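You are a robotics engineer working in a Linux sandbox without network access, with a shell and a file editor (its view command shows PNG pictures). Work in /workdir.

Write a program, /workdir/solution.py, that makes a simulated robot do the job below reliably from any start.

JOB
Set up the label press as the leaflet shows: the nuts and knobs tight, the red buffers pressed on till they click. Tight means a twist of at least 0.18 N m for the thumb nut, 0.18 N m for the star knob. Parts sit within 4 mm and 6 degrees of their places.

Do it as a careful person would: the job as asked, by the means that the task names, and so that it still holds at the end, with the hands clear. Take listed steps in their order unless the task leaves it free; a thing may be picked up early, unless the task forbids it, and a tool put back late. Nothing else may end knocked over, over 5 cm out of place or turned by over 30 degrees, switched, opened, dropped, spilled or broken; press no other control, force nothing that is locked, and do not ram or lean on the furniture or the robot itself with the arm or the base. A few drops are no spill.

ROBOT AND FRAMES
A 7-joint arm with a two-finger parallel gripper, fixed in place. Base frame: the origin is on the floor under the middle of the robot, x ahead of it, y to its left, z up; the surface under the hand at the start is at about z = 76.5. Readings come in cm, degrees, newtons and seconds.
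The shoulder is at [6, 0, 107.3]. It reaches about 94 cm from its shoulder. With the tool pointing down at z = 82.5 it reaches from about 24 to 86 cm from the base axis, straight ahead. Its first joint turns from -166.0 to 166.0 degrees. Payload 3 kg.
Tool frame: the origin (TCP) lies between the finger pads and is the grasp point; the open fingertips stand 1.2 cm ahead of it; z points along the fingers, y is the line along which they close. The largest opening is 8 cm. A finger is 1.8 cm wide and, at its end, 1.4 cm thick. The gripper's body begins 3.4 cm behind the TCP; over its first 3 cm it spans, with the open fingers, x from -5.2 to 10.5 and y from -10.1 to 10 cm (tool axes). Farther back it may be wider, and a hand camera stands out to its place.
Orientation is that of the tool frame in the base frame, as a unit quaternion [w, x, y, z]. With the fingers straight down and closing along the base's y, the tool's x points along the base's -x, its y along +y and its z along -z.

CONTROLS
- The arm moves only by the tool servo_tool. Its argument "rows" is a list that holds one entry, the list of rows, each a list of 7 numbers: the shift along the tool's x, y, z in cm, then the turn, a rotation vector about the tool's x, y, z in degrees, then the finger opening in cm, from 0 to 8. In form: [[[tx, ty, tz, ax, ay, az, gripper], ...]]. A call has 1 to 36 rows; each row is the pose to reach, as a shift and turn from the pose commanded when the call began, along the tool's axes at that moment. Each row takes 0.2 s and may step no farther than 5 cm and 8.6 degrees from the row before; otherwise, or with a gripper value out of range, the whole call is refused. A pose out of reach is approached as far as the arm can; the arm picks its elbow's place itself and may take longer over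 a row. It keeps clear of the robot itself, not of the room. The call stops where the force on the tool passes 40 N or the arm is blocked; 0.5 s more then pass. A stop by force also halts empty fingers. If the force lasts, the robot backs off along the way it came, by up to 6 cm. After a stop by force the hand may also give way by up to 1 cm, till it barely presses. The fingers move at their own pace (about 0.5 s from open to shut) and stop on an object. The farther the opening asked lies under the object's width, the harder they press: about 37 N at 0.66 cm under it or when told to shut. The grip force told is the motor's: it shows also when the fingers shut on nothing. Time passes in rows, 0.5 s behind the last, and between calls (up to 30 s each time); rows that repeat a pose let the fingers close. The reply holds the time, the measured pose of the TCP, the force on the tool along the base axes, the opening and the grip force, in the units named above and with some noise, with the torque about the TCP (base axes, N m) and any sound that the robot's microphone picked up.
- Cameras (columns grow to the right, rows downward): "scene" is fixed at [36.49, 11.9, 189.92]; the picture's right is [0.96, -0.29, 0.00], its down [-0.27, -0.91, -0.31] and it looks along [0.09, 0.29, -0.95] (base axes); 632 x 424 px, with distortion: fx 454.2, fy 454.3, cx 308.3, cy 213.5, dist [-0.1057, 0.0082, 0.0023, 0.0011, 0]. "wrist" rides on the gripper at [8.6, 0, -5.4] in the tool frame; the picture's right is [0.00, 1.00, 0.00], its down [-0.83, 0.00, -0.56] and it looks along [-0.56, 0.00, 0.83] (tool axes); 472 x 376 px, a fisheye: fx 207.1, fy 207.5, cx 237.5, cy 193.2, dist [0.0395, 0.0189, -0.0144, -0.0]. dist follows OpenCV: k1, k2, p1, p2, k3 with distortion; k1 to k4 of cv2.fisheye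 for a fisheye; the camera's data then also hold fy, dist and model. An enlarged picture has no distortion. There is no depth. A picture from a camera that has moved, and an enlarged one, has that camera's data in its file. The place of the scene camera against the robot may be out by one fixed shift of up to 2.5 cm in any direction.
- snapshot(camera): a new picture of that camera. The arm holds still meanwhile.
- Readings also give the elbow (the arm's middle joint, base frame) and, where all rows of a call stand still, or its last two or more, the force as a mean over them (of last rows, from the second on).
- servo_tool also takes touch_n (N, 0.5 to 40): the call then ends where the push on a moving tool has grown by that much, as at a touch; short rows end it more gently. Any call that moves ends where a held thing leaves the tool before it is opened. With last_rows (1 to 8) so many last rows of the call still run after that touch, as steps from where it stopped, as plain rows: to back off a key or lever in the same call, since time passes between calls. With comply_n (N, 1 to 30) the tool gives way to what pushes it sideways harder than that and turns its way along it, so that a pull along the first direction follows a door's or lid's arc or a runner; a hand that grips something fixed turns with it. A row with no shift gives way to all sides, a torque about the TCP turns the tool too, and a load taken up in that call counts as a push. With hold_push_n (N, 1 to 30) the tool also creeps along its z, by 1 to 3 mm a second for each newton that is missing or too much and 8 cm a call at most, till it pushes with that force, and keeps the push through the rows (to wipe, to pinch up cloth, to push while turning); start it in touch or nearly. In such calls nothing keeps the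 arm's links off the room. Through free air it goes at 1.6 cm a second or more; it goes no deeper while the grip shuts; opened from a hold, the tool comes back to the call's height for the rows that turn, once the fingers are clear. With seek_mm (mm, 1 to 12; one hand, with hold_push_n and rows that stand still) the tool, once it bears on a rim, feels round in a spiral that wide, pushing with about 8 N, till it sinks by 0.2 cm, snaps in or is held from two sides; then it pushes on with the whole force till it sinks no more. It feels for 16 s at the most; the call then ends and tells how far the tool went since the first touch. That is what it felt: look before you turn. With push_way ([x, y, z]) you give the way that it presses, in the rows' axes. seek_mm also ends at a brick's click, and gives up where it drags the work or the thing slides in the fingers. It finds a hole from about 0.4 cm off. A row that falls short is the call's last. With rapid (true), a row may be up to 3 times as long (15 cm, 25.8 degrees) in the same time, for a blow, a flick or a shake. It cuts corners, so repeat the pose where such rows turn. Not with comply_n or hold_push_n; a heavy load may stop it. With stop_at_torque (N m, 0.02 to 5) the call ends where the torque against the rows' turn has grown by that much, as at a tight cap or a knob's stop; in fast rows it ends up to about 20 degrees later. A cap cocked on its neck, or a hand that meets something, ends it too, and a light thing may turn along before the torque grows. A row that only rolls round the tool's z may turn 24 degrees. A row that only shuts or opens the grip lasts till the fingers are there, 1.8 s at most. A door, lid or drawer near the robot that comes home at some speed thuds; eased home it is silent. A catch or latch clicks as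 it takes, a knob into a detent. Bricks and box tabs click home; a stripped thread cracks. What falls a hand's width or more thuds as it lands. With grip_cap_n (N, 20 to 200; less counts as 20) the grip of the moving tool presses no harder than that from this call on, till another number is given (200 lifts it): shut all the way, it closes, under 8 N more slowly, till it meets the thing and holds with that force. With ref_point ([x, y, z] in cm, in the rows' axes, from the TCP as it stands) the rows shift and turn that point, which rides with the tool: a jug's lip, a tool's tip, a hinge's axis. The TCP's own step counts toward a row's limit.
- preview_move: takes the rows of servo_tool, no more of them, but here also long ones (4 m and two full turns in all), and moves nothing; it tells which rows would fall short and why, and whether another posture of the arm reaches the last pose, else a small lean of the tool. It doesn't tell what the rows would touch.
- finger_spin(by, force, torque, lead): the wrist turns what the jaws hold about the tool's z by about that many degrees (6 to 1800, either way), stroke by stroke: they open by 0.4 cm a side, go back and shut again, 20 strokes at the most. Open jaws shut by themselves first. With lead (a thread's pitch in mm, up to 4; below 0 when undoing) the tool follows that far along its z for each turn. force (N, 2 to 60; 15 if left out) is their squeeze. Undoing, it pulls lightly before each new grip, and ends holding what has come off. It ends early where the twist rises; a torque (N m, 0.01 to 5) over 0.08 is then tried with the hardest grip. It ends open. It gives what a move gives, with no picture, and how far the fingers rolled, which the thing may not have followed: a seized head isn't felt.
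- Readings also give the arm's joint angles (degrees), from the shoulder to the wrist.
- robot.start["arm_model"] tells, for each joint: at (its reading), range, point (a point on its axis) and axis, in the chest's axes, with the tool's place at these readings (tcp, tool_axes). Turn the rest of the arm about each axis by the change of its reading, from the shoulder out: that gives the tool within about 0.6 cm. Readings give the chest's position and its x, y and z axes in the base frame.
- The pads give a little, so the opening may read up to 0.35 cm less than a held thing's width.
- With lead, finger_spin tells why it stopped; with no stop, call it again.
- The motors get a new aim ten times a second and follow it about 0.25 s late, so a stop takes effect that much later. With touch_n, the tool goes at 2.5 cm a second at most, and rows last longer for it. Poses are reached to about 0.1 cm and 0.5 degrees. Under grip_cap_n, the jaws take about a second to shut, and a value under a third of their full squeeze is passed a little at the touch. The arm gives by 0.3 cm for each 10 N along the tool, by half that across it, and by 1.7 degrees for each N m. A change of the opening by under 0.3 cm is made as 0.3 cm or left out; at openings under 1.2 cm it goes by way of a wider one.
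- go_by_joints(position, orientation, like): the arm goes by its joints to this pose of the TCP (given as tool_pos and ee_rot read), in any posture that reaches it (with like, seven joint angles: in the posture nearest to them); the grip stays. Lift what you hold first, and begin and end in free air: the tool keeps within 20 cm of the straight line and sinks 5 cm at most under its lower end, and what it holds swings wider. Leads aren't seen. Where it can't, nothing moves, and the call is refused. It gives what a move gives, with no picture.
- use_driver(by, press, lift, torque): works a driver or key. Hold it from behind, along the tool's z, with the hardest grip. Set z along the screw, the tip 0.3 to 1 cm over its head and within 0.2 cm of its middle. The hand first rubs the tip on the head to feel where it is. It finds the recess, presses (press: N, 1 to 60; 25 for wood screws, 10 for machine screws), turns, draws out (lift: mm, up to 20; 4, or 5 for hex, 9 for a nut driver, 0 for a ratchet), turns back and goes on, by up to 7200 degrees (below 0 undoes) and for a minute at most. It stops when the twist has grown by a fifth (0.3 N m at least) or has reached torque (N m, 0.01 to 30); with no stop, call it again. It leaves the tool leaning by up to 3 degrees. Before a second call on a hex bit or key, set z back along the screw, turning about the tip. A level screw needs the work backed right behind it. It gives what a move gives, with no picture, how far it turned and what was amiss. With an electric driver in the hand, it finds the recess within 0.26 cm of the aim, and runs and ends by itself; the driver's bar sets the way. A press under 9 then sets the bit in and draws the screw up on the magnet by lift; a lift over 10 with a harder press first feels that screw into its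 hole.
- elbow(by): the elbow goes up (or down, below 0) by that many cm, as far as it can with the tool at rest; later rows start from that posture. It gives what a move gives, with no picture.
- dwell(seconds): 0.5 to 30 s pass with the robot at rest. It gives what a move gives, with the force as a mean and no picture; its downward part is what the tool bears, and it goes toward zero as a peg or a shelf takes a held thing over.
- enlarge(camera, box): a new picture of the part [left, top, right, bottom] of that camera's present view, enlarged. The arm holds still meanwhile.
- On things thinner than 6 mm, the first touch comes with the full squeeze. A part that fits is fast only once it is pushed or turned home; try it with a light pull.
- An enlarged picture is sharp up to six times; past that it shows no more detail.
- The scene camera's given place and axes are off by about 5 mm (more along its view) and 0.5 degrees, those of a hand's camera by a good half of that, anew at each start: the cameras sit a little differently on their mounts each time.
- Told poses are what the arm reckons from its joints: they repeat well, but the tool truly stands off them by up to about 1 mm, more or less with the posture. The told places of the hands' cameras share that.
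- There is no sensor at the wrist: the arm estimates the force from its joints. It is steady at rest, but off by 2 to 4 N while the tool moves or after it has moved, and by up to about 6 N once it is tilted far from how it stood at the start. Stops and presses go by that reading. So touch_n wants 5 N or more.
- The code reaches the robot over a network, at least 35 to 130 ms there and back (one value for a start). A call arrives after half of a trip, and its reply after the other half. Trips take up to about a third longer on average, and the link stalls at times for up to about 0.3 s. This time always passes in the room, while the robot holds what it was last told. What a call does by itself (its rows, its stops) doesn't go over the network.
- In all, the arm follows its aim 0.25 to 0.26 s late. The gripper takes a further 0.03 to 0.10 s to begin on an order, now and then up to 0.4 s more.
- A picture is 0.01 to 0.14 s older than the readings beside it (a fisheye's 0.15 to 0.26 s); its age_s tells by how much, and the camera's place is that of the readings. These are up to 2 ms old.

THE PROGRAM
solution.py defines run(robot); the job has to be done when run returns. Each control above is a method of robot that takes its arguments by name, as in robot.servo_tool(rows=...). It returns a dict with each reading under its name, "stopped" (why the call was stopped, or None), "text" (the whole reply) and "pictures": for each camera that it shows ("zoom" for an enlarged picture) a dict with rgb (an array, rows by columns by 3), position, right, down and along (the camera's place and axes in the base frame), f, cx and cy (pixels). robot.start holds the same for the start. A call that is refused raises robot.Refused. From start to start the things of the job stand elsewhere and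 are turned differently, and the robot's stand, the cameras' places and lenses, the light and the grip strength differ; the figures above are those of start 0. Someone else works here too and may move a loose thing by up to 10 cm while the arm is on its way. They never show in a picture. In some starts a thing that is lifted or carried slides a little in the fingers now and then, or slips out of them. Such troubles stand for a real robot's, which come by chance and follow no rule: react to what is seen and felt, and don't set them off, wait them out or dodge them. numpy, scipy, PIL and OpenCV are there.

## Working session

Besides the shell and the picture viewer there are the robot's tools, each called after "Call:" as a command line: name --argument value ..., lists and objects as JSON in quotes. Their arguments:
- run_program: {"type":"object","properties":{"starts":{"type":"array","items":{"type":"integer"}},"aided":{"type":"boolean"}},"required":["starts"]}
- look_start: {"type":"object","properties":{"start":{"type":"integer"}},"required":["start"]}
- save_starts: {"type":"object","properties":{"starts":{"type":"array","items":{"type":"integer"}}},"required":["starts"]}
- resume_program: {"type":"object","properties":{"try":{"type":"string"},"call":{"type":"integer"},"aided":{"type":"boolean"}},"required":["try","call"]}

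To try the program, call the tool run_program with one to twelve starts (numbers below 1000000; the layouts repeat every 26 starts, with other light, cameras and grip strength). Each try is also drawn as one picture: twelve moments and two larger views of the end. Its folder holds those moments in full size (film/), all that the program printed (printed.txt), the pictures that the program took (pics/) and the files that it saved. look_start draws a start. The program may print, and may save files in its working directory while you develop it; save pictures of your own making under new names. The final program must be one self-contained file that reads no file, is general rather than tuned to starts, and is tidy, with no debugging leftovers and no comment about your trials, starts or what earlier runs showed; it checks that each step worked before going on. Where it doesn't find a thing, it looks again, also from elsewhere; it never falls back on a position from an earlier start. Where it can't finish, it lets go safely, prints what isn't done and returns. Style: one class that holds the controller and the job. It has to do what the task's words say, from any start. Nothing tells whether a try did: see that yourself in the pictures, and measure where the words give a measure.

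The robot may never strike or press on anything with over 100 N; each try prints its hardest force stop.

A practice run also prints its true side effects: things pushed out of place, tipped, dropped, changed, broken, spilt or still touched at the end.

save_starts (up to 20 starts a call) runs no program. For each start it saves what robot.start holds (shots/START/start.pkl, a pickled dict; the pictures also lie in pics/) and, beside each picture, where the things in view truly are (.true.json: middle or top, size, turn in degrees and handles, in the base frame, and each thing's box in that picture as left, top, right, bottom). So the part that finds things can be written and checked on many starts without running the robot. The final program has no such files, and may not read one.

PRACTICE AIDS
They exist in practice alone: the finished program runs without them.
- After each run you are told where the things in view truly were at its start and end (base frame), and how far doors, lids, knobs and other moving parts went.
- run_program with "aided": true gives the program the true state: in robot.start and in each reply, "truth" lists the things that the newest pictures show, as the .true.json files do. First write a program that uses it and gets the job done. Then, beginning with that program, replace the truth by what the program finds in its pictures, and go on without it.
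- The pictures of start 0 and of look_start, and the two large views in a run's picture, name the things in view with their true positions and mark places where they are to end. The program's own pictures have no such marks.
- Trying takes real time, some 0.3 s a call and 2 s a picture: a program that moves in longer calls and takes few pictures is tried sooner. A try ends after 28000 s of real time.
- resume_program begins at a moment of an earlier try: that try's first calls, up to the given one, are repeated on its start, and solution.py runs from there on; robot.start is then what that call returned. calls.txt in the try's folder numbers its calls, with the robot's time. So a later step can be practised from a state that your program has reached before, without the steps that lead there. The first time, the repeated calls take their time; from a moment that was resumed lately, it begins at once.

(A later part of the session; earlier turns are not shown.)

```bash
cd /workdir && sed -n 1,500p src/d_job.py
```

```text
# ---------------------------------------------------------------- the robot and its job

BOARD_HEIGHT = 76.5
TALLEST_PART = 5.5
TILTS = (0, 10, -10, 20, -20, 25, -25, 30, 35, 40, 45, 50, 55, 60)
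# Styles of grasp: how much wider than the thing the fingers open, the hand's skew against it, and a penalty.
STYLES = [(1.4, (0, 0, 0), 0), (0.7, (0, 0, 0), 4),
          *[(1.6 + skew / 20, (0, 0, skew * s), 8 + skew / 5) for skew in (15, 30) for s in SIDES],
          *[(1.4 + skew / 12, (skew * s, 0, 0), 8 + skew / 4) for skew in (12, 20, 33) for s in SIDES]]
SCREWED = ("nut", "knob")
PRESSED = ("buffer",)
TIPPY = ("peg", "squeegee")
TWIST = 0.3
PITCH_MM = 1.0
SPIN = 880
SPIN_HEIGHT = 1.6
WANDERED_ELBOW = 50
ATTEMPTS = 25
PATIENCE = 6
# The quality of a thing whose pose is known better than a look from above could tell.
SURE = 2.0


def closings(thing, hold):
    """The headings and slopes of the hand with which the fingers close squarely on a grip."""
    if hold.across is not None:
        ways = [thing.T[:3, :3] @ hold.across]
    elif abs(thing.T[2, 2]) > 0.9:
        ways = [(thing.T @ upright(0, 0, 0, yaw))[:3, 0] for yaw in range(0, 180, 15)]
    else:
        ways = [unit(np.cross(thing.T[:3, 2], Z))]
    return [(heading(s * way) - 90, np.degrees(np.arcsin(s * way[2]))) for way in ways for s in SIDES if abs(way[2]) < 0.65]


def like_poses(part, T):
    """The poses in which a part serves as well as in T."""
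    return [T @ upright(0, 0, 0, yaw) for yaw in range(0, 360, part.period if part.period > 90 else 15)]


def settled(part, T, levels):
    """The pose made level, if the part lies nearly level at about one of these heights."""
    up = np.sign(T[2, 2]) * T[:3, 2]
    flat = about(apply(T, part.middle), turn_between(up, Z)) @ T
    gap = min((level - apply(flat, part.corners)[:, 2].min() for level in levels), key=abs)
    return raised(flat, gap) if np.hypot(*up[:2]) < max(0.1, 0.5 / part.size.max()) and abs(gap) < 0.25 else T


def strain(T):
    """How awkward a pose is for the arm."""
    wrist, roll = wrist_of(T)
    return (max(0, np.linalg.norm(wrist - SHOULDER) - 70) * 0.6 + max(0, abs(roll - 45) - 140) / 15
            + max(0, overbend(T, wrist) - 5) / 8 + hand_lean(T) / 10)


def middle_of(thing):
    return apply(thing.T, thing.part.middle)


def corners_of(thing):
    return apply(thing.T, thing.part.corners)


class LabelPress:
    """Finds the parts of the label press and puts them together as the leaflet shows."""

    def __init__(self, robot):
        self.robot = robot
        self.offset = np.zeros(3)
        self.read(robot.start)
        self.home = dict(position=list(self.reply["tool_pos"]), orientation=list(self.reply["ee_rot"]),
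                         like=list(self.reply["joint angles"]))
        self.opening = 8.0
        self.mount = np.eye(4)
        self.table = BOARD_HEIGHT - BOARD_THICKNESS
        self.table_colour = None
        self.board = None
        self.things = []
        self.ground = None
        self.held = None
        self.shunned = []
        self.puzzles = []
        self.random = np.random.default_rng(0)
        self.done = 0

    # ------------------------------------------------------------ moving

    def read(self, reply):
        """Takes in a reply. The offset brings told tool poses into the frame of the camera's told places."""
        self.reply = reply
        self.tool = np.eye(4)
        self.tool[:3, :3] = Rotation.from_quat(np.roll(reply["ee_rot"], -1)).as_matrix()
        self.tool[:3, 3] = reply["tool_pos"] + self.offset
        return reply

    def rows(self, poses):
        steps = [inverse(self.tool) @ T for T in poses]
        return [[[*map(float, step[:3, 3]), *map(float, turn_of(step)), float(self.opening)] for step in steps]]

    def follow(self, poses, **options):
        """Goes through the poses; False if something stopped it."""
        for first in range(0, len(poses), 35):
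            if self.read(self.robot.servo_tool(rows=self.rows(poses[first:first + 35]), **options))["stopped"]:
                if "as was asked" not in self.reply["stopped"]: print("   stopped:", self.reply["stopped"][:150], self.reply["time"])  # dev
                return False
            if "out of reach" in self.reply["text"]:
                print("   short:", self.reply["text"].split("out of reach")[1][:170], self.reply["joint angles"])  # dev
                break
        return True

    def passable(self, poses):
        """Whether the arm can go through the poses from its present posture."""
        rows = np.array(self.rows(poses[::-(1 + len(poses) // 36)][::-1]))
        turns = rows[0, :, 3:6]
        for before, turn in zip(turns, turns[1:]):
            if np.linalg.norm(turn - before) > 180:
                turn -= 360 * unit(turn)
        text = self.robot.preview_move(rows=rows.tolist())["text"]
        if "fall short" in text: print("   preview", len(turns), text[17:230], self.reply["joint angles"])  # dev
        return "fall short" not in text

    def go(self, poses):
        """Goes through the poses in free air, and checks that the hand got there with all that it held."""
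        arrived = self.follow(poses + poses[-1:])
        if self.held and not self.holding():
            raise RuntimeError(f"the {self.held.part.name} slipped out of the fingers")
        miss = inverse(poses[-1]) @ self.tool
        if not arrived or np.linalg.norm(miss[:3, 3]) > 0.8 or np.linalg.norm(turn_of(miss)) > 4:
            print("   miss", miss[:3, 3].round(1), turn_of(miss).round(0), self.reply["joint angles"], self.reply["stopped"])  # dev
            self.shunned.append(poses[-1])
            raise RuntimeError("the arm did not get where it was sent")

    def move(self, goal, pace=4.3):
        self.go(between(self.tool, goal, pace))

    def set_fingers(self, opening):
        self.opening = opening
        self.follow([self.tool] * 3)

    def relief(self, margin=0.0, without=(), extra=()):
        relief = relief_of([t for t in self.things if not any(t is w for w in without)] + list(extra), self.table)
        return cv2.dilate(relief, disk(margin / CELL)) if margin else relief

    def moving_points(self, T):
        points = [hand_points(T, self.held.hold.width if self.held else self.opening)]
        if self.held:
            points.append(apply(T @ self.held.inside, self.held.part.points))
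        return np.vstack(points)

    def routes(self, goal, relief):
        """Ways that lead straight up, across above everything, and straight down to the goal; the best first."""
        def drawn_in(T):
            outward = (T[:3, 3] - SHOULDER) * (1, 1, 0)
            return pose(-unit(outward) * np.clip(np.linalg.norm(outward) - 58, 0, 20)) @ T

        def levelled(T):
            return hand_pose(drawn_in(T)[:3, 3], hand_yaw(T))

        def legs(stops):
            return [T for a, b in zip(stops, stops[1:]) for T in between(a, b)]

        def at_least(T, z):
            return raised(T, max(0, z - T[2, 3]))

        options = []
        for detour in ([], [drawn_in(self.tool)], [drawn_in(goal)], [drawn_in(self.tool), drawn_in(goal)],
                       [levelled(self.tool), levelled(goal)]):
            stops = [self.tool, *detour, goal]
            z = max(T[2, 3] - headroom(relief, self.moving_points(T)) for T in [self.tool] + legs(stops)) + 1.5
            stops = [at_least(T, z) for T in stops]
            poses = legs([self.tool, stops[0]]) + stops[:1] + legs(stops) + stops[-1:] + legs([stops[-1], goal])
            options.append((10 * sum(not in_reach(T, 0.3) for T in poses) + z + 0.3 * len(poses), poses))
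        return [poses for _, poses in sorted(options, key=lambda option: option[0])]

    def straighten(self):
        """Takes the arm back to its first posture."""
        height = self.home["position"][2]
        self.follow(between(self.tool, raised(self.tool, height - self.tool[2, 3])))
        if self.tool[2, 3] > height - 4:
            with contextlib.suppress(self.robot.Refused):
                self.read(self.robot.go_by_joints(**self.home))
                print("   straightened", self.reply["joint angles"], self.reply["stopped"])  # dev

    def travel(self, goal):
        """Goes to a pose, high enough on the way to clear any loose part, as one may have been moved."""
        relief = np.maximum(self.relief(1.0), self.table + TALLEST_PART - 0.5)
        for again in (False, True):
            if again:
                self.straighten()
            for poses in self.routes(goal, relief):
                if self.passable(poses):
                    self.go(poses)
                    return
        self.shunned.append(goal)
        raise RuntimeError("the arm finds no way to where it has to go")

    def dislike(self, T):
        """How awkward a pose is, the more so where the hand has failed before."""
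        return strain(T) + sum(3.0 for bad in self.shunned if np.linalg.norm((bad - T)[:2, 3]) < 1.5
                               and np.linalg.norm(turn_of(inverse(bad) @ T)) < 20)

    # ------------------------------------------------------------ looking

    def view_of(self, picture):
        view = make_view(picture)
        tool = view.T @ inverse(LENS)
        self.tool, self.offset = tool, self.offset + tool[:3, 3] - self.tool[:3, 3]
        view.T = view.T @ self.mount
        boxes = finger_boxes(self.reply["width"]) + BODY_BOXES[:2]
        view.hand = moved(self.tool, shape(*[brick(*spans) for spans in boxes])).solids
        return view

    def snapshot(self):
        return self.view_of(self.robot.snapshot(camera="wrist")["pictures"]["wrist"])

    def enlarge(self, middle, half):
        middle = np.clip(middle, half, PICTURE_SIZE - half)
        frame_box = [int(v) for v in (*(middle - half), *(middle + half))]
        return self.view_of(self.robot.enlarge(camera="wrist", box=frame_box)["pictures"]["zoom"])

    def close_up(self, points):
        """A picture that holds these points."""
        wide = make_view(self.robot.start["pictures"]["wrist"])
        wide.T = self.tool @ LENS @ self.mount
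        pixels = project(wide, points).clip(0, PICTURE_SIZE)
        half = max(np.ptp(pixels, axis=0).max() / 2 + 12, 40)
        return self.snapshot() if half > 140 else self.enlarge((pixels.min(0) + pixels.max(0)) / 2, half)

    def eye_pose(self, point, distance, yaw, tilt, sight=CLEAR_SIGHT):
        """The tool pose from which the camera sees a point clear of the fingers."""
        T = hand_pose((0, 0, 0), yaw, tilt)
        ray = np.array([-np.sin(np.radians(sight)), 0, np.cos(np.radians(sight))])
        T[:3, 3] = point - T[:3, :3] @ (distance * ray + LENS[:3, 3])
        return T

    def look_at(self, point, distance, turn=0.0, side=Z):
        """Brings the camera to that side of a point, turned by about that much from how it stands."""
        if abs(self.reply["joint angles"][2]) > WANDERED_ELBOW and not self.held:
            self.straighten()
        relief, options = self.relief(2.0), []
        for change, tilt, extra in itertools.product(range(-180, 180, 15), (-12, 0, 14, 28, 40), (0, 6, 12)):
            T = self.eye_pose(point, distance + extra, hand_yaw(self.tool) + turn + change, tilt)
            aside = np.linalg.norm(unit((T @ LENS)[:3, 3] - point) - unit(side))
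            options.append((abs(change) / 90 + 4.8 * aside + extra / 3, T))
        for _, T in sorted(options, key=lambda option: option[0]):
            if in_reach(T) and self.dislike(T) < strain(T) + 1 and headroom(relief, self.moving_points(T)) > 2.5:
                self.travel(T)
                return True
        return False

    def calibrate(self):
        """Finds the board, and with it how the camera sits on the hand."""
        view = self.snapshot()
        places = [(x, y, BOARD_HEIGHT) for x, y in ((45, 35), (55, 0), (10, 55), (45, -35))]
        while True:
            self.table_colour = np.median(log_colours(view.rgb[PALM].reshape(-1, 3)), 0) + TABLE_ON_WHITE
            merit, T = find_board(top_view(view, (*self.tool[:2, 3], BOARD_HEIGHT), 70, 0.5, self.table_colour))
            if merit > 0.5 and self.study_board(T):
                return
            if not places:
                raise RuntimeError("the board was not found")
            self.look_at(T[:3, 3] if merit > 0.2 and len(places) == 4 else np.array(places[-1]), 40)
            places.pop()
            view = self.snapshot()

    def study_board(self, T):
        """Looks at the board from all sides and fits its pose together with the camera's mount."""
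        loose = (1, 1, 1, 0, 0, 3)
        self.mount = np.eye(4)
        self.look_at(T[:3, 3], 38)
        wide, close = [self.snapshot()], []
        _, T = find_board(top_view(wide[0], T[:3, 3], 40, 0.5, self.table_colour))
        T = fit(wide, BOARD_RIM, T, loose, (1.5, 1.0, 0.6, 0.3)).T
        self.things = [Record(part=BOARD, T=T, fixed=True)]
        facing = heading(T[:3, 3] - SHOULDER) + 180
        for roll, tilt, distance in ((-90, 0, 27), (0, -10, 22), (0, 25, 30), (90, 25, 22), (180, 28, 28), (180, 0, 20)):
            eye = self.eye_pose(T[:3, 3], distance, facing + roll, tilt, 20)
            if in_reach(eye) and self.follow(between(self.tool, eye) + [eye]):
                wide.append(self.snapshot())
                close.append(self.enlarge(PICTURE_SIZE / 2 - (0, 70), 110))
        rough = fit(wide, BOARD_RIM, T, loose, (1.8, 1.4, 1.0, 0.7, 0.5, 0.3), mount_spread=(0.5,) * 6)
        for view in close:
            view.T = view.T @ rough.mount
        T = max((fit(wide, BOARD.shape, rough.T @ upright(0, 0, 0, yaw), loose, (0.2,)) for yaw in (0, 180)),
                key=lambda fitted: fitted.support).T
        fine = fit(wide + close, BOARD.shape, T, loose, (0.3, 0.2, 0.15, 0.1, 0.06), mount_spread=(0.5,) * 6)
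        print("board", fine.T[:3, 3].round(2), "support %.2f" % fine.support)  # dev
        if fine.support < 0.6 or len(close) < 4:
            return False
        self.mount, self.table = rough.mount @ fine.mount, fine.T[2, 3] - BOARD_THICKNESS
        self.board = Record(part=BOARD, T=fine.T, fixed=True)
        self.things = [self.board]
        beside = apply(fine.T, [(x * s, y, -BOARD_THICKNESS) for s in SIDES for x in range(21, 28) for y in range(-15, 16)])
        colours = []
        for view in wide:
            pixels = project(view, beside)
            seen = in_picture(view, pixels) & ~hidden(beside, view.T[:3, 3], view.hand, 0)
            colours.append(log_colours(sample(view.rgb, pixels[None])[0][seen]))
        self.table_colour = np.median(np.vstack(colours), 0)
        return True

    def on_table(self, x, y):
        return apply(self.board.T, (x, y, -BOARD_THICKNESS))

    def levels_at(self, place, margin):
        """The heights at which a thing may lie at a place."""
        beyond = (np.abs(apply(inverse(self.board.T), (*place, 0))[:2]) - BOARD.size[:2] / 2).max()
        return [self.table] * int(beyond > -margin) + [self.table + BOARD_THICKNESS] * int(beyond <= margin)

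    def screens(self, point, radius, without=None):
        """The solids near a point that may hide something."""
        solids = [s for t in self.things if t is not without for s in moved(t.T, shape(solids=t.part.solids)).solids]
        return [s for s in solids if np.linalg.norm(np.clip(point, s.corners.min(0), s.corners.max(0)) - point) < radius]

    def scan(self, point, distance, turn=0.0, afresh=None):
        """Looks at the table round a point and brings the list of things up to date; one kind is sought afresh."""
        if not self.look_at(point, distance, turn):
            return
        view = self.enlarge(PICTURE_SIZE / 2 - (0, 70), 125)
        height = view.T[2, 3] - self.table
        top = top_view(view, (*point[:2], self.table), 0.85 * height, 0.05 + 0.002 * height, self.table_colour)
        taken = off_table(top)
        for thing in self.things:
            if thing.fixed:
                taken |= grown(top, shadow(top, thing.part.solids[thing is self.board:], thing.T), 0.2)
        screens = moved(self.board.T, shape(solids=BOARD.solids[:1])).solids
        kept, rivals, doubtful = [], [], []
        for thing in self.things:
            if thing.fixed or thing.quality == SURE or not in_view(top, thing):
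                kept.append(thing)
            elif (checked := judge(top, thing, taken, screens, (0.2, 0.2, 0, 0, 0, 3))).quality > 0.72:
                (rivals if thing.part is afresh else kept).append(checked)
            else:
                doubtful.append(thing)
        for thing in kept:
            if not thing.fixed:
                taken |= grown(top, shadow(top, thing.part.solids, thing.T), 0.25)
        self.things = kept + recognise(top, [STAND, *PARTS.values()], taken, self.levels_at, screens, rivals)
        for thing in self.things[len(kept):]:
            taken |= thing.cover
        for thing in doubtful:
            if (coloured(top, thing.part.colours) & ~taken)[shadow(top, thing.part.solids, thing.T)].mean() > 0.4:
                thing.quality = min(thing.quality, 0.5)
                self.things.append(thing)

    def survey(self, turn=0.0):
        """Looks over the whole table."""
        for x, y, distance in ((-36, 6, 40), (0, -4, 36), (30, -6, 32), (46, 4, 32), (34, 20, 34), (0, 16, 36)):
            self.scan(self.on_table(x, y), distance, turn)
            turn = 0.0

    def examine(self, part, point, hints=()):
        """Looks for a part round a point from three sides, as it may be propped on something; None if it isn't seen."""
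        tops, facing = [], heading(point - SHOULDER)
        for side in (180, 70, -70):
            if self.look_at(point, 24 + part.size.max() / 2, side=apply(upright(0, 0, 0, facing + side), (0.45, 0, 1))):
                view = self.enlarge(PICTURE_SIZE / 2 - (0, 60), 110)
                tops.append(top_view(view, point, 13 + part.size.max() / 2, 0.1, self.table_colour))
        known = [t for t in self.things if t.fixed or t.quality > 0.8]
        if len(tops) < 2:
            return None
        screens = [s for t in known if np.linalg.norm(middle_of(t) - point) < 25 for s in moved(t.T, t.part.shape).solids]
        seen = find_propped(part, tops, known, self.table, screens, hints, self.random)
        if 0.35 < seen.merit < 0.65:
            seen = find_propped(part, tops, known, self.table, screens, [seen.T], self.random)
        print("  examined", part.name, "support %.2f merit %.2f" % (seen.support, seen.merit), apply(seen.T, part.middle).round(1), "tilt %.0f" % np.degrees(np.arccos(np.clip(seen.T[2, 2], -1, 1))))  # dev
        if seen.merit < 0.5:
            return None
        thing = Record(part=part, T=settled(part, seen.T, self.levels_at(seen.T[:2, 3], 3.0)), fixed=False,
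                       quality=SURE if seen.merit > 0.65 else 0.85)
        self.things = [t for t in self.things if t.fixed or t.quality > 0.8
                       or np.linalg.norm(middle_of(t) - middle_of(thing)) > part.size.max() / 2] + [thing]
        return thing

    def missing(self, part):
        """Whether fewer parts of a kind are known than the press needs."""
        known = sum(t.part is part and (t.fixed or t.quality > 0.55) for t in self.things)
        return known < sum(name == part.name for name, _, _ in STEPS)

    def search(self, part, near=None):
        """Looks for a missing part: round where it went missing, all over the table, and on the press."""
        if near is not None and self.missing(part):
            self.examine(part, near)
        if self.missing(part):
            self.survey(90)
        for place in ((-9, 5, 0), (9, 5, 0), (0, -7, 0)):
            if self.missing(part):
                self.examine(part, apply(self.board.T, place))

    def find_leaflet(self):
        for turn in (0, 90, 90):
            self.look_at(self.on_table(0, 20), 42, turn)
            found = find_leaflet(top_view(self.snapshot(), self.on_table(0, 25), 55, 0.3, self.table_colour), self.board.T)
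            print("leaflet", (inverse(self.board.T) @ found.T)[:2, 3].round(1), "support %.2f" % found.support)  # dev
            if found.support > 0.5:
                self.things.append(Record(part=LEAFLET, T=found.T, fixed=True))
                return
        raise RuntimeError("the leaflet was not found")

    def get_bearings(self):
        """Finds the board, the leaflet and the loose parts; the table reaches at least as far as they do."""
        self.calibrate()
        self.move(raised(self.tool, 12))
        self.find_leaflet()
        self.survey()
        corners = np.vstack([corners_of(t) for t in self.things if t.fixed or t.quality > 0.7])
        self.ground = paint(MAP_SIZE, [(corners[:, :2] - MAP_CORNER) / CELL]) > 0
        print([(t.part.name, round(t.quality, 2)) for t in self.things if not t.fixed])  # dev
        return True

    def remeasure(self, thing):
        """Measures the pose of a placed part anew, from two sides."""
        views = []
        for turn in (0, 90):
            if self.look_at(middle_of(thing), 20, turn):
                views.append(self.close_up(corners_of(thing)))
        seen = fit(views, thing.part.shape, thing.T, (0.15, 0.15, 0.02, 0.2, 0.05, 1), (0.25, 0.15, 0.1, 0.06),
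                   thing.T[:3, :3], self.screens(middle_of(thing), 15, thing))
        print("  remeasured support %.2f" % seen.support, seen.change.round(2))  # dev
        if seen.support > 0.4:
            thing.T = seen.T

    def locate(self, name, goals):
        """The handiest loose part of a kind, freshly seen from near by."""
        def trouble(thing):
            plan = self.plan(thing, goals)
            return (plan.cost if plan else 20) + 60 * max(0, 0.7 - thing.quality)

        part, middle = PARTS[name], None
        for turn in (0, 90):
            if not self.loose(name):
                self.search(part, middle)
            if self.loose(name):
                middle = middle_of(min(self.loose(name), key=trouble))
                for distance in (18 + part.size.max(), 36):
                    self.scan(middle, distance, turn, part)
                    thing = min((t for t in self.loose(name) if t.quality > 0.55), default=None,
                                key=lambda t: np.linalg.norm(middle_of(t) - middle))
                    if thing and np.linalg.norm(middle_of(thing) - middle) < 12:
                        puzzling = any(np.linalg.norm(middle_of(thing) - place) < 1.5 for place in self.puzzles)
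                        return thing if thing.quality > 0.72 and not puzzling else self.verified(thing) or thing
                self.things = [t for t in self.things if t.fixed or t.part is not part or t.quality > 0.55]
        raise RuntimeError(f"no loose {name} was found")

    def verified(self, thing):
        """A doubtful thing as it is seen from three sides, or None."""
        if thing.quality == SURE:
            return thing
        thing.quality = min(thing.quality, 0.6)
        return self.examine(thing.part, middle_of(thing), [thing.T])

    def on_board(self, thing):
        return (np.abs(apply(inverse(self.board.T), corners_of(thing))[:, :2]) < BOARD.size[:2] / 2 - 0.3).all(1).any()

    def loose(self, name):
        return [t for t in self.things if t.part.name == name and not t.fixed]

    def placed(self, name):
        return next(t for t in self.things if t.part.name == name and t.fixed)

    def forget(self, thing):
        self.things = [t for t in self.things if t is not thing]

    # ------------------------------------------------------------ planning

    def grasps(self, thing, without=(), extra=()):
        """The ways to take a thing, the best first. A skewed grasp turns the thing as the fingers shut."""
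        relief, others = self.relief(0, without, extra), self.relief(0, [thing, *without], extra)
        roomy, out = np.maximum(relief, self.relief(0.6, [thing, *without], extra)), []
        sunk = min(0, headroom(others, apply(thing.T, thing.part.points))) - 0.3
        for (spare, turn, penalty), hold in itertools.product(STYLES, thing.part.grips):
            if any(turn) and hold.width > 3 or any(grasp.cost < penalty + hold.cost - 6 for grasp in out):
                continue
            point, opening = apply(thing.T, hold.point), min(8.0, hold.width + spare)
            deepest = -0.35 if hold.across is None and abs(thing.T[2, 2]) < 0.9 else 1.0
            for (yaw, slope), tilt in itertools.product(closings(thing, hold), TILTS):
                level, axes = hand_pose(point, yaw, tilt), upright(0, 0, 0, yaw)
                skew = apply(axes, turn)
                T, after = about(point, skew) @ about(point, slope * axes[:3, 0]) @ level, about(point, skew) @ thing.T
                if not in_reach(raised(T, 0.5)) or any(turn) and headroom(others, apply(after, thing.part.points)) < sunk:
                    continue
                points = hand_points(T, opening)
                least = max(0.0, 0.16 - headroom(relief, points))
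                most = point[2] + min(hold.depth - 0.7, deepest) - apply(level, finger_skin(round(opening, 1)))[:, 2].min()
                for lift in np.arange(least, min(most, least + 1.0), 0.3):
                    cost = penalty + hold.cost + self.dislike(T) + 0.8 * lift + 1.5 * (headroom(roomy, points) < -lift)
                    out.append(Record(T=raised(T, lift), inside=inverse(raised(T, lift)) @ after, hold=hold,
                                      opening=opening, skew=skew, cost=cost))
        return sorted(out, key=lambda grasp: grasp.cost)

    def ease(self, thing, without=(), extra=()):
        """The cost of the best way to take a thing."""
        return min((grasp.cost for grasp in self.grasps(thing, without, extra)), default=40)

    def suits(self, part, T, width, relief):
        """Whether the hand can put a part home in this pose."""
        lean = 2.5 if part.name in SCREWED else 12 if part.name in PRESSED else 26
        return (hand_lean(T) < lean and abs(T[2, 1]) < 0.15 and in_reach(T)
                and headroom(relief, hand_points(T, min(8.0, width + 1.0))) > 0.03)
```

```bash
cd /workdir && sed -n 500,1000p src/d_job.py
```

```text
                and headroom(relief, hand_points(T, min(8.0, width + 1.0))) > 0.03)

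    def plan(self, thing, goals):
        """The best grasp with which a thing can be brought straight to one of the goals, or None."""
        relief, roomy = self.relief(without=[thing]), self.relief(0.5, without=[thing])
        best = None
        for grasp in self.grasps(thing):
            if grasp.cost > (best.cost if best else 9):
                break
            for goal in goals if hand_lean(goals[0] @ inverse(grasp.inside)) < 26 else []:
                T = goal @ inverse(grasp.inside)
                cost = grasp.cost + self.dislike(T) + abs(wrist_of(T)[1] - wrist_of(grasp.T)[1]) / 400
                if thing.part.name in SCREWED:
                    cost += abs(wrist_of(T)[1] - 170) / 60
                if not (best and cost > best.cost) and self.suits(thing.part, T, grasp.hold.width, relief):
                    cost += 1.5 * (headroom(roomy, hand_points(T, min(8.0, grasp.hold.width + 1.0))) < 0)
                    if not (best and cost > best.cost):
                        best = Record(grasp=grasp, goal=goal, cost=cost)
        return best

    def free_spots(self, part, near, without=(), avoid=None):
        """A few places on the table with room for a part and for the hand, the handiest first."""
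        def distances(free):
            return cv2.distanceTransform(free.astype(np.uint8), cv2.DIST_L2, 5)[map_cells(spots)] * CELL

        spots = np.array([self.on_table(x, y) for x in range(-50, 51) for y in range(-16, 21)])
        relief, out = self.relief(without=without), []
        room = distances(self.ground & (relief <= self.table + 0.01)) - np.linalg.norm(part.size[:2]) / 2
        reach = np.linalg.norm((spots - SHOULDER)[:, :2], axis=1)
        cost = (np.clip(4 - room, 0, None) + np.clip(13 - distances(relief < self.table + 3.5), 0, None) / 3
                + np.clip(np.abs(reach - 57) - 13, 0, None) / 2 + np.linalg.norm(spots - near, axis=1) / 30)
        if avoid is not None:
            cost += np.clip(16 - np.linalg.norm(spots - avoid, axis=1), 0, None)
        for index in np.argsort(cost):
            if room[index] > 0.5 and len(out) < 6 and all(np.linalg.norm(spots[index] - s.point) > 6 for s in out):
                out.append(Record(point=spots[index], cost=cost[index]))
        return out

    def landing(self, part, inside, width, spots, relief, as_taken):
        """The best way to set a held part down on one of the spots, or None.

        It is stood upright, or at a slant from which it falls upright. Failing that, a part that is upside down
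        is laid on its side, or the part is put down with the hand tilted as it was taken; a lying part is given
        room for the leaning hand that is to stand it up.
        """
        def fits(T):
            return in_reach(T) and headroom(relief, hand_points(T, min(8.0, width + 1.0))) > -0.05

        level = heading((-inside[2, 2], inside[0, 2]))
        base = part.corners[part.corners[:, 2] < 0.01]
        tipping = heading((part.middle[2], np.ptp(base[:, :2], axis=0).min() / 2))
        slants = [(slant, slant / 4) for slant in range(0, int(np.clip(tipping - 7, 1, 41)), 5)]
        if abs(level) > 125:
            slants += [(90 + slant, 15 + slant / 4) for slant in range(0, 21 if part.name in SCREWED else 36, 5)]
        ways = [(level - np.sign(level) * slant, 0, penalty) for slant, penalty in slants if abs(inside[1, 2]) < 0.3]
        best, ways = None, ways + [(as_taken, 0, 40), (as_taken, 0.6, 60)]
        for (tilt, gap, penalty), spot, yaw in itertools.product(ways, spots, range(0, 360, 30)):
            if -35 < tilt < 95 and not (best and penalty + spot.cost > best.cost):
                goal = hand_pose((0, 0, 0), yaw, tilt) @ inside
                foot = (*apply(goal, part.middle)[:2], apply(goal, part.corners)[:, 2].min() - gap)
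                goal[:3, 3] += spot.point - foot
                T = goal @ inverse(inside)
                cost = penalty + spot.cost + self.dislike(T) + abs(wrist_of(T)[1] - 70) / 300
                if not (best and cost > best.cost) and fits(T):
                    if abs(goal[2, 2]) < 0.4:
                        cost += 8 * (not fits(hand_pose(apply(goal, part.middle) + Z, heading(goal[:3, 2]), -22)))
                    if not (best and cost > best.cost):
                        best = Record(goal=goal, cost=cost)
        return best

    def plan_shift(self, thing, avoid=None):
        """The best grasp with which a thing can be set down on a free spot, or None."""
        spots = self.free_spots(thing.part, middle_of(thing), [thing], avoid)
        relief, best, tried = self.relief(0.3, without=[thing]), None, set()
        for grasp in self.grasps(thing) if spots else []:
            way = (*grasp.inside[:3, 2].round(1), *apply(grasp.inside, thing.part.middle).round(1)[[0, 2]])
            if way not in tried and not (best and grasp.cost + spots[0].cost > best.cost):
                tried.add(way)
                landing = self.landing(thing.part, grasp.inside, grasp.hold.width, spots, relief, hand_tilt(grasp.T))
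                if landing and not (best and grasp.cost + landing.cost > best.cost):
                    best = Record(grasp=grasp, spots=spots, cost=grasp.cost + landing.cost)
        return best

    def plan_drag(self, thing):
        """A way to slide a thing into the open with the shut fingertips on its top, or None."""
        relief, own = self.relief(without=[thing]), relief_of([thing], self.table)
        roomy, points = self.relief(0.4, without=[thing]), apply(thing.T, thing.part.points)
        hands = []
        for hold, yaw, tilt in itertools.product(thing.part.grips, range(0, 360, 15), (0, 15, -15, 30, 42)):
            point = apply(thing.T, hold.point)
            T = hand_pose((*point[:2], own[map_cells(point)]), yaw, tilt)
            T = pose(T[:3, 3] - apply(T, (-0.9 * np.sign(tilt), 0, 1.2))) @ T
            if in_reach(T) and headroom(np.maximum(roomy, own), hand_points(T, 0.0)) > -0.2:
                hands.append((self.dislike(T) + np.linalg.norm((point - middle_of(thing))[:2]), T))
        best = None
        for length, way in itertools.product((3, 6, 10), range(0, 360, 30)):
            shifts = np.arange(1, length + 1)[:, None] * upright(0, 0, 0, way)[:3, 0]
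            if self.ground[map_cells(middle_of(thing) + shifts[-1])] and all(
                    headroom(relief, points + shift) > -0.2 for shift in shifts):
                cost = self.ease(Record(part=thing.part, T=pose(shifts[-1]) @ thing.T), [thing]) + length / 3
                for effort, T in sorted(hands, key=lambda hand: hand[0]):
                    if cost + effort > (best.cost if best else 35):
                        break
                    if all(in_reach(pose(s) @ T) and headroom(roomy, hand_points(T, 0.0) + s) > 0.1 for s in shifts):
                        best = Record(T=T, shift=shifts[-1], cost=cost + effort)
        return best

    def boxed_in(self, part, goal):
        """The loose things that would be hard to take with a part at its goal."""
        loose, placed = [t for t in self.things if not t.fixed and t.part.grips], [Record(part=part, T=goal)]
        near = [t for t in loose if t.quality > 0.7 and np.linalg.norm(middle_of(t) - goal[:3, 3]) < 24]
        return [t for t in near if self.ease(t, [o for o in loose if o is not t], placed)
                > max(8, self.ease(t, [o for o in loose if o is not t]) + 2)]

    # ------------------------------------------------------------ handling

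    def holding(self):
        return self.held is not None and self.opening == 0 and self.reply["width"] > self.held.hold.width - 0.7

    def held_pose(self):
        return self.tool @ self.held.inside

    def confirm(self, thing):
        """Measures the pose of a thing from just above it, and checks that it lies the way up that was thought."""
        part, view, screens = thing.part, self.close_up(corners_of(thing)), self.screens(middle_of(thing), 10, thing)
        turns = [(0, 0, 0)] + (part.overturns if thing.quality < SURE else [])
        seen, *others = [fit([view], part.shape, thing.T @ about(part.middle, turn), (0.2, 0.2, 0, 0, 0, 3),
                             (0.3, 0.2, 0.1, 0.06), screens=screens) for turn in turns]
        print("  confirm", part.name, "support %.2f" % seen.support, seen.change.round(2)[[0, 1, 5]], [round(o.evidence - seen.evidence) for o in others])  # dev
        for other in others:
            if other.support > 0.5 and other.evidence > seen.evidence + 5:
                thing.T, thing.quality = other.T, SURE
                raise RuntimeError(f"the {part.name} lies the other way up")
        if seen.support < 0.45:
            self.puzzles.append(middle_of(thing))
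            self.forget(thing)
            raise RuntimeError(f"the {part.name} is not where it was")
        thing.T = seen.T

    def pick(self, thing, grasp):
        """Takes a thing up, after a last look from just above it."""
        part, inside = thing.part, inverse(grasp.T) @ thing.T
        self.opening = grasp.opening
        self.travel(raised(grasp.T, corners_of(thing)[:, 2].max() + 3.0 - grasp.T[2, 3]))
        print("  pick", part.name, "tilt %.0f" % hand_lean(grasp.T), "roll %.0f" % wrist_of(grasp.T)[1], "w", grasp.hold.width, "cost %.1f" % grasp.cost)  # dev
        self.confirm(thing)
        thing.quality = 0.7
        goal = thing.T @ inverse(inside)
        above = raised(goal, self.tool[2, 3] - goal[2, 3] - 0.6)
        self.shunned.append(goal)
        if not self.follow([above] + between(above, goal, 0.5) + [goal] * 2, touch_n=10):
            if np.linalg.norm((self.tool - goal)[:3, 3]) > 0.3:
                raise RuntimeError(f"the fingers met something on their way to the {part.name}")
            self.move(raised(self.tool, 0.2))
        self.set_fingers(0.0)
        inside = inverse(self.tool) @ about(apply(thing.T, grasp.hold.point), grasp.skew) @ thing.T
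        inside[1, 3] -= apply(inside, grasp.hold.point)[1]
        self.held = Record(part=part, hold=grasp.hold, inside=inside, tilt=hand_tilt(goal))
        print("   width", self.reply["width"], "grip", self.reply["grip_force"], "F", self.reply["force"], "at", apply(inside, grasp.hold.point).round(2))  # dev
        self.forget(thing)
        if not self.holding():
            raise RuntimeError(f"the fingers missed the {part.name}")
        self.shunned.pop()
        self.move(raised(self.tool, 2.0), 0.7)

    def check_hold(self):
        """Measures how the held part sits in the fingers, where it may have slid or turned."""
        part, before, axes = self.held.part, self.held_pose(), self.tool[:3, :3]
        view = self.close_up(np.vstack([apply(raised(before, z), part.corners) for z in (-0.8, 0.2)]))
        pivot = pose(apply(before, self.held.hold.point)) @ turned_only(self.tool)
        reaches = (0.3, 0.2, 0.12, 0.08, 0.05)
        firm = fit([view], part.shape, before, (0.15, 0.1, 0.03, 1, 1, 2), reaches, axes)
        slips = [(0, 0, 0)] if firm.support > 0.8 else itertools.product((0, 0.5, -0.5), (0, 0.5, 1), (0, 10, -10))
        slid = max((fit([view], part.shape, pivot @ pose((x, 0, z), (0, turn, 0)) @ inverse(pivot) @ before,
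                        (0.4, 0.1, 0.4, 2, 6, 2), (0.4, *reaches), axes) for x, z, turn in slips), key=lambda f: f.support)
        seen = slid if slid.support > firm.support + max(0.07, 0.3 * (1 - firm.support)) else firm
        print("   in hand %.2f" % firm.support, firm.change.round(2), "| free %.2f" % slid.support, ((slid.T - before)[:3, 3] @ axes).round(2), (turn_of(slid.T @ inverse(before)) @ axes).round(1), "SLID" * (seen is slid))  # dev
        if seen.support < 0.45:
            raise RuntimeError(f"the {part.name} can't be made out in the fingers")
        self.held.inside = inverse(self.tool) @ seen.T

    def hover(self, goal):
        """Brings the held part over its goal and measures the hold; tells how high it has to start."""
        entry = -headroom(self.relief(0.6), apply(goal, self.held.part.points))
        self.travel(raised(goal, entry + 1.3) @ inverse(self.held.inside))
        self.check_hold()
        return entry

    def downward(self):
        return [float(v) for v in -self.tool[2, :3]]

    def gap_to(self, goal):
        return float(self.held_pose()[2, 3] - goal[2, 3])

    def lower(self, goal, force=7):
        """Lowers the held part on to its goal till it touches; tells how far above the goal it stopped."""
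        seat = goal @ inverse(self.held.inside)
        start = raised(seat, self.tool[2, 3] - seat[2, 3] - 0.1)
        self.follow(between(self.tool, start) + between(start, raised(seat, -0.7), 0.2), touch_n=force)
        print("   lowered: gap %.2f" % self.gap_to(goal), "off", (inverse(goal) @ self.held_pose())[:2, 3].round(2), turn_of(inverse(goal) @ self.held_pose()).round(1), "F", self.reply["force"], self.reply.get("sound", ""))  # dev
        return self.gap_to(goal)

    def push(self, goal):
        """Presses the held part down lightly; tells how far above the goal it then is."""
        self.follow([self.tool] * 8, hold_push_n=8, push_way=self.downward())
        print("   push: gap %.2f" % self.gap_to(goal), "off", (inverse(goal) @ self.held_pose())[:2, 3].round(2), "F", self.reply["force"])  # dev
        return self.gap_to(goal)

    def feel_in(self, goal, force=10):
        """Feels round for the hole, pressing straight down; tells how far above the goal the part then is."""
        self.follow([self.tool] * 3, hold_push_n=force, seek_mm=3, push_way=self.downward())
        print("   seek: gap %.2f" % self.gap_to(goal), "off", (inverse(goal) @ self.held_pose())[:2, 3].round(2), "F", self.reply["force"], [l for l in self.reply["text"].split("\n") if "click" in l or "sound" in l or "heard" in l])  # dev
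        return self.gap_to(goal)

    def start_thread(self, goal):
        """Turns the held nut or knob on its stud under a light push; tells whether it then resists a light pull."""
        if self.gap_to(goal) > 0.9:
            return False
        axis, turn = self.held_pose(), min(270, wrist_of(self.tool)[1] + 95)
        self.follow([axis @ upright(0, 0, 0, -angle) @ inverse(self.held.inside) for angle in np.arange(8, turn, 8)],
                    hold_push_n=6)
        before = self.tool
        print("   rolled: gap %.2f" % self.gap_to(goal), "off", (inverse(goal) @ self.held_pose())[:2, 3].round(2), "F", self.reply["force"])  # dev
        self.follow(between(before, raised(before, 0.45), 0.15))
        rise = self.tool[2, 3] - before[2, 3]
        print("   pulled: rise %.2f" % rise, "F", self.reply["force"])  # dev
        self.follow([raised(self.tool, -0.27)] * 2)
        return rise < 0.27

    def press_home(self, goal):
        """Presses the held buffer on to its pin; tells whether it clicked."""
        for force in (20, 30):
            self.feel_in(goal, force)
            if "snap" in self.reply["text"] or "click" in self.reply["text"]:
                return True
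        return self.gap_to(goal) < 0.1

    def seat(self, goal):
        """Brings the held part on to its studs or into its seat."""
        name = self.held.part.name
        for _ in range(3):
            entry = self.hover(goal)
            hand = raised(goal, 0.6 if name in SCREWED else 0.25) @ inverse(self.held.inside)
            if not self.suits(self.held.part, hand, self.held.hold.width, self.relief()):
                raise RuntimeError(f"the {name} has turned in the fingers")
            for height in (0.9, 0.65, 0.4):
                self.move(raised(goal, entry + height) @ inverse(self.held.inside), 0.3)
            print("   over: entry %.2f" % entry, "off", (inverse(goal) @ self.held_pose())[:2, 3].round(2))  # dev
            gap = self.lower(goal)
            if name in SCREWED:
                seated = self.start_thread(goal)
            elif name in PRESSED:
                seated = self.press_home(goal)
            else:
                seated = gap < 0.3 or self.push(goal) < 0.3 or self.feel_in(goal) < 0.3 or self.lower(goal, 12) < 0.4
                error = (goal - self.held_pose())[:2, 3]
                if seated and np.linalg.norm(error) > 0.25:
                    self.follow(between(self.tool, pose((*error, 0.05)) @ self.tool, 0.1), touch_n=6)
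                    print("   centred", error.round(2), (goal - self.held_pose())[:2, 3].round(2))  # dev
            if seated:
                return
        raise RuntimeError(f"the {name} did not go on")

    def open_fingers(self, least, most):
        """Opens the fingers at least that wide, and wider as far as there is room."""
        def roomy(opening):
            return headroom(relief, apply(self.tool, finger_skin(round(opening, 1)))) > -0.1

        relief = self.relief(0.5)
        self.set_fingers(min(8.0, max([least, *itertools.takewhile(roomy, np.linspace(least, most, 5))])))

    def let_go(self, T):
        """Opens the fingers and lifts them clear of the part, which is taken to be at T."""
        thing = Record(part=self.held.part, T=T, fixed=False, quality=0.6)
        width = max(self.held.hold.width, self.reply["width"])
        self.open_fingers(width + 1.0, width + 2.2)
        self.held = None
        self.things.append(thing)
        clear = raised(self.tool, max(corners_of(thing)[:, 2].max() + 3.5 - self.tool[2, 3], 2))
        self.follow(between(self.tool, clear, 1.0) + [clear])
        self.open_fingers(self.opening, 8.0)
        return thing

    def set_down(self, spots):
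        """Sets the held part down on one of the spots."""
        held, goal = self.held, None
        for measured in (False, True):
            spots = spots if goal is None else sorted(spots, key=lambda s: np.linalg.norm(s.point - goal[:3, 3]))[:1]
            landing = self.landing(held.part, held.inside, held.hold.width, spots, self.relief(0.3), held.tilt)
            if landing is None and goal is None:
                raise RuntimeError(f"there is no room for the {held.part.name}")
            goal = landing.goal if landing else goal
            self.travel(raised(goal, 1.2 if measured else 2.2) @ inverse(held.inside))
            if not measured:
                with contextlib.suppress(RuntimeError):
                    self.check_hold()
        self.lower(goal)
        self.let_go(self.held_pose())

    def drag(self, thing, plan):
        """Slides a thing over the table under the shut fingertips."""
        self.set_fingers(0.0)
        self.travel(raised(plan.T, 1.0))
        if self.follow(between(self.tool, raised(plan.T, -0.8), 0.2), touch_n=6):
            raise RuntimeError(f"the {thing.part.name} is not where it was")
        self.follow(between(self.tool, pose(plan.shift) @ self.tool, 0.4), hold_push_n=7, push_way=self.downward())
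        print("   dragged", plan.shift.round(1), self.reply["force"])  # dev
        thing.T, thing.quality = pose(plan.shift) @ thing.T, 0.6
        self.shunned.append(plan.T)
        self.move(raised(self.tool, 4), 1.0)
        self.set_fingers(8.0)

    def sits_at(self, thing, goal, height):
        """Whether a thing is seen to sit level at its goal, or no more than that height over it."""
        part, screens = thing.part, self.screens(goal[:3, 3], 12, thing)
        yaws = range(0, 72, 12) if part.name == "knob" else [0]
        starts = [thing.T @ upright(0, 0, z, yaw) for z in np.arange(0, height, 0.45) for yaw in yaws]
        self.set_fingers(8.0)
        for again in (False, True, True):
            if again:
                self.look_at(middle_of(thing), 18, 90)
            view = self.close_up(np.vstack([apply(raised(goal, z), part.corners) for z in (0, height)]))
            seen = max((fit([view], part.shape, T, (0.15, 0.15, 0.1, 1, 1, 3), (0.3, 0.2, 0.1, 0.06), screens=screens)
                        for T in starts), key=lambda fitted: fitted.support)
            error = inverse(goal) @ seen.T
            print("   placed support %.2f" % seen.support, error[:3, 3].round(2), turn_of(error).round(1))  # dev
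            if seen.support > 0.55 and np.hypot(*error[:2, 3]) < 0.38 and error[2, 3] < height and error[2, 2] > 0.997:
                thing.T = upright(*seen.T[:2, 3], goal[2, 3], heading(seen.T[:3, 0]))
                return True
        thing.T, thing.quality = (seen.T, SURE) if seen.support > 0.8 and not thing.fixed else (thing.T, 0.6)
        return False

    def recover(self):
        """Gets the hand free after a setback: a part that is still held is set down, a lost one is looked for."""
        if self.holding():
            try:
                self.set_down(self.free_spots(self.held.part, self.tool[:3, 3]))
            except RuntimeError:
                stuck = self.holding() and self.reply["stopped"]
                if not stuck:
                    raise
                self.let_go(self.held_pose())
            return
        below = np.array([*self.tool[:2, 3], self.table])
        if self.opening < 0.1:
            self.set_fingers(min(8.0, self.reply["width"] + 2.0))
        lost, self.held = self.held, None
        self.move(raised(self.tool, max(self.table + 12 - self.tool[2, 3], 1)), 1.5)
        if self.ground is not None:
            self.scan(below, 32)
            self.search(lost.part if lost else PARTS[STEPS[self.done][0]], below + Z)

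    # ------------------------------------------------------------ tightening

    def reach_round(self, thing, height):
        """Brings the open fingers round a nut or knob on its stud, with the wrist wound back."""
        T = hand_pose(thing.T[:3, 3] + height * Z, 0)
        T = about(T[:3, 3], (150 - wrist_of(T)[1]) * Z) @ T
        self.set_fingers(thing.part.size[0] + 1.6)
        if np.linalg.norm((self.tool - T)[:3, 3]) > 1:
            self.travel(raised(T, 3))
            self.move(raised(T, 1.5), 0.5)
        self.move(T, 0.5)

    def spin(self, thing):
        """Spins a nut or knob some way down its stud, and rolls the hand back from the end of its last joint."""
        self.reach_round(thing, SPIN_HEIGHT + SPIN / 3600 * PITCH_MM)
        self.read(self.robot.finger_spin(by=SPIN, torque=TWIST, lead=PITCH_MM))
        print("   spin: at", (self.tool - thing.T)[:3, 3].round(2), self.reply["joint angles"], self.reply["text"].split("chest axes")[1].split("\n")[1:], self.reply["time"])  # dev
        self.set_fingers(self.opening)
        self.follow([self.tool @ upright(0, 0, 0, -turn) for turn in np.arange(0, self.reply["joint angles"][6], 8)])

    def stands_firm(self, thing):
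        """Turns a nut or knob on with the hardest grip; True once it stays and forces the fingers over a corner.

        That takes a twist of the squeeze times the length of a flat, which is more than the job asks for.
        """
        self.reach_round(thing, SPIN_HEIGHT)
        self.set_fingers(0.0)
        step = inverse(self.tool) @ about(thing.T[:3, 3], -7 * Z) @ self.tool
        widths, twists = [], []
        while len(widths) < 32 and self.follow([self.tool @ step] * 2):
            widths.append(self.reply["width"])
            twists.append(self.reply["torque"][2])
            if widths[-1] > min(widths) + 0.09 or min(twists[-2:]) > max(twists[0], 0) + 0.5:
                print("   firm", widths, twists, self.reply["force"], self.reply["grip_force"])  # dev
                return True
        print("   not firm", widths, twists, self.reply["force"])  # dev
        return False

    def tighten(self, thing):
        """Runs a started nut or knob down till it is tight, and looks whether it sits on its seat."""
        self.spin(thing)
        for _ in range(3):
            self.spin(thing)
            if self.stands_firm(thing):
                self.set_fingers(thing.part.size[0] + 1.6)
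                self.move(raised(self.tool, 3.5), 1.0)
                if self.sits_at(thing, thing.T, 0.25):
                    return thing
        raise RuntimeError(f"the {thing.part.name} did not come tight")

    # ------------------------------------------------------------ the job

    def make_way(self, thing):
        """Moves a part that can't be fitted from where it lies, or else one that is in its way."""
        name, middle = thing.part.name, middle_of(thing)
        plan = self.plan_shift(thing)
        if plan is None:
            others = sorted((t for t in self.things if t is not thing and not t.fixed and t.part.grips),
                            key=lambda t: np.linalg.norm(corners_of(t) - middle, axis=1).min())
            blocking = next((others[:n] for n in range(1, 5) if self.ease(thing, others[:n]) < 15), [])
            thing, plan = next(((t, p) for t in blocking[::-1] if (p := self.plan_shift(t, middle))), (thing, None))
        if plan:
            print("  shifting", thing.part.name)  # dev
            self.pick(thing, plan.grasp)
            self.set_down(plan.spots)
        elif name not in TIPPY and (plan := self.plan_drag(thing)):
            self.drag(thing, plan)
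        else:
            thing.quality = 0.6
            raise RuntimeError(f"the {name} can't be taken where it lies")

    def install(self, name, host, place):
        """One attempt at a step of the leaflet; gives the part in its place, or None if it only prepared the way."""
        if host != "board":
            self.remeasure(self.placed(host))
        goals = like_poses(PARTS[name], self.placed(host).T @ upright(*place))
        leeway = 0.85 if name in SCREWED else 0.3
        for stray in [t for t in self.things if not t.fixed and t.part.grips and self.on_board(t)]:
            thing = self.verified(stray)
            if thing is not stray:
                self.forget(stray)
            if thing is None:
                continue
            goal = min(goals, key=lambda T: np.linalg.norm(T - thing.T))
            if thing.part.name == name and np.linalg.norm(goal - thing.T) < 1 and self.sits_at(thing, goal, leeway):
                thing.fixed = True
                return thing
            return self.make_way(thing)
        for other in self.boxed_in(PARTS[name], goals[0]):
            if other.part.name != name or len(self.loose(name)) > 1:
                other.quality = 0.7
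                return self.make_way(other)
        thing = self.locate(name, goals)
        plan = self.plan(thing, goals)
        if plan is None:
            return self.make_way(thing)
        self.pick(thing, plan.grasp)
        self.seat(plan.goal)
        thing = self.let_go(upright(*self.held_pose()[:2, 3], plan.goal[2, 3], heading(self.held_pose()[:3, 0])))
        thing.fixed = self.sits_at(thing, plan.goal, leeway)
        if not thing.fixed:
            raise RuntimeError(f"the {name} does not sit in its place")
        return thing

    def persist(self, action, *arguments):
        """Tries an action till it gives a result, freeing the hand after each setback; None if it never does."""
        setbacks, upset = [], False
        for _ in range(ATTEMPTS):
            try:
                if upset:
                    self.recover()
                upset = False
                if result := action(*arguments):
                    return result
            except (RuntimeError, self.robot.Refused) as trouble:
                print("Setback:", trouble)
                setbacks, upset = setbacks + [str(trouble)], True
                if setbacks.count(str(trouble)) >= PATIENCE:
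                    break
        return None

    def work(self):
        if self.ground is not None or self.persist(self.get_bearings):
            while self.done < len(STEPS) and (thing := self.persist(self.install, *STEPS[self.done])):
                if thing.part.name in SCREWED and not self.persist(self.tighten, thing):
                    break
                self.done += 1
        with contextlib.suppress(RuntimeError, self.robot.Refused):
            if self.held:
                self.recover()
        with contextlib.suppress(RuntimeError, self.robot.Refused):
            if self.holding():
                self.follow(between(self.tool, raised(self.tool, self.table - self.tool[2, 3]), 0.5), touch_n=7)
                self.let_go(self.held_pose())
            self.move(raised(self.tool, max(self.table + 25 - self.tool[2, 3], 1)))
        left = [name for name, _, _ in STEPS[self.done:]]
        print("Not done: " + ", ".join(left) if left else "The label press is set up.")


def run(robot):
    LabelPress(robot).work()
```

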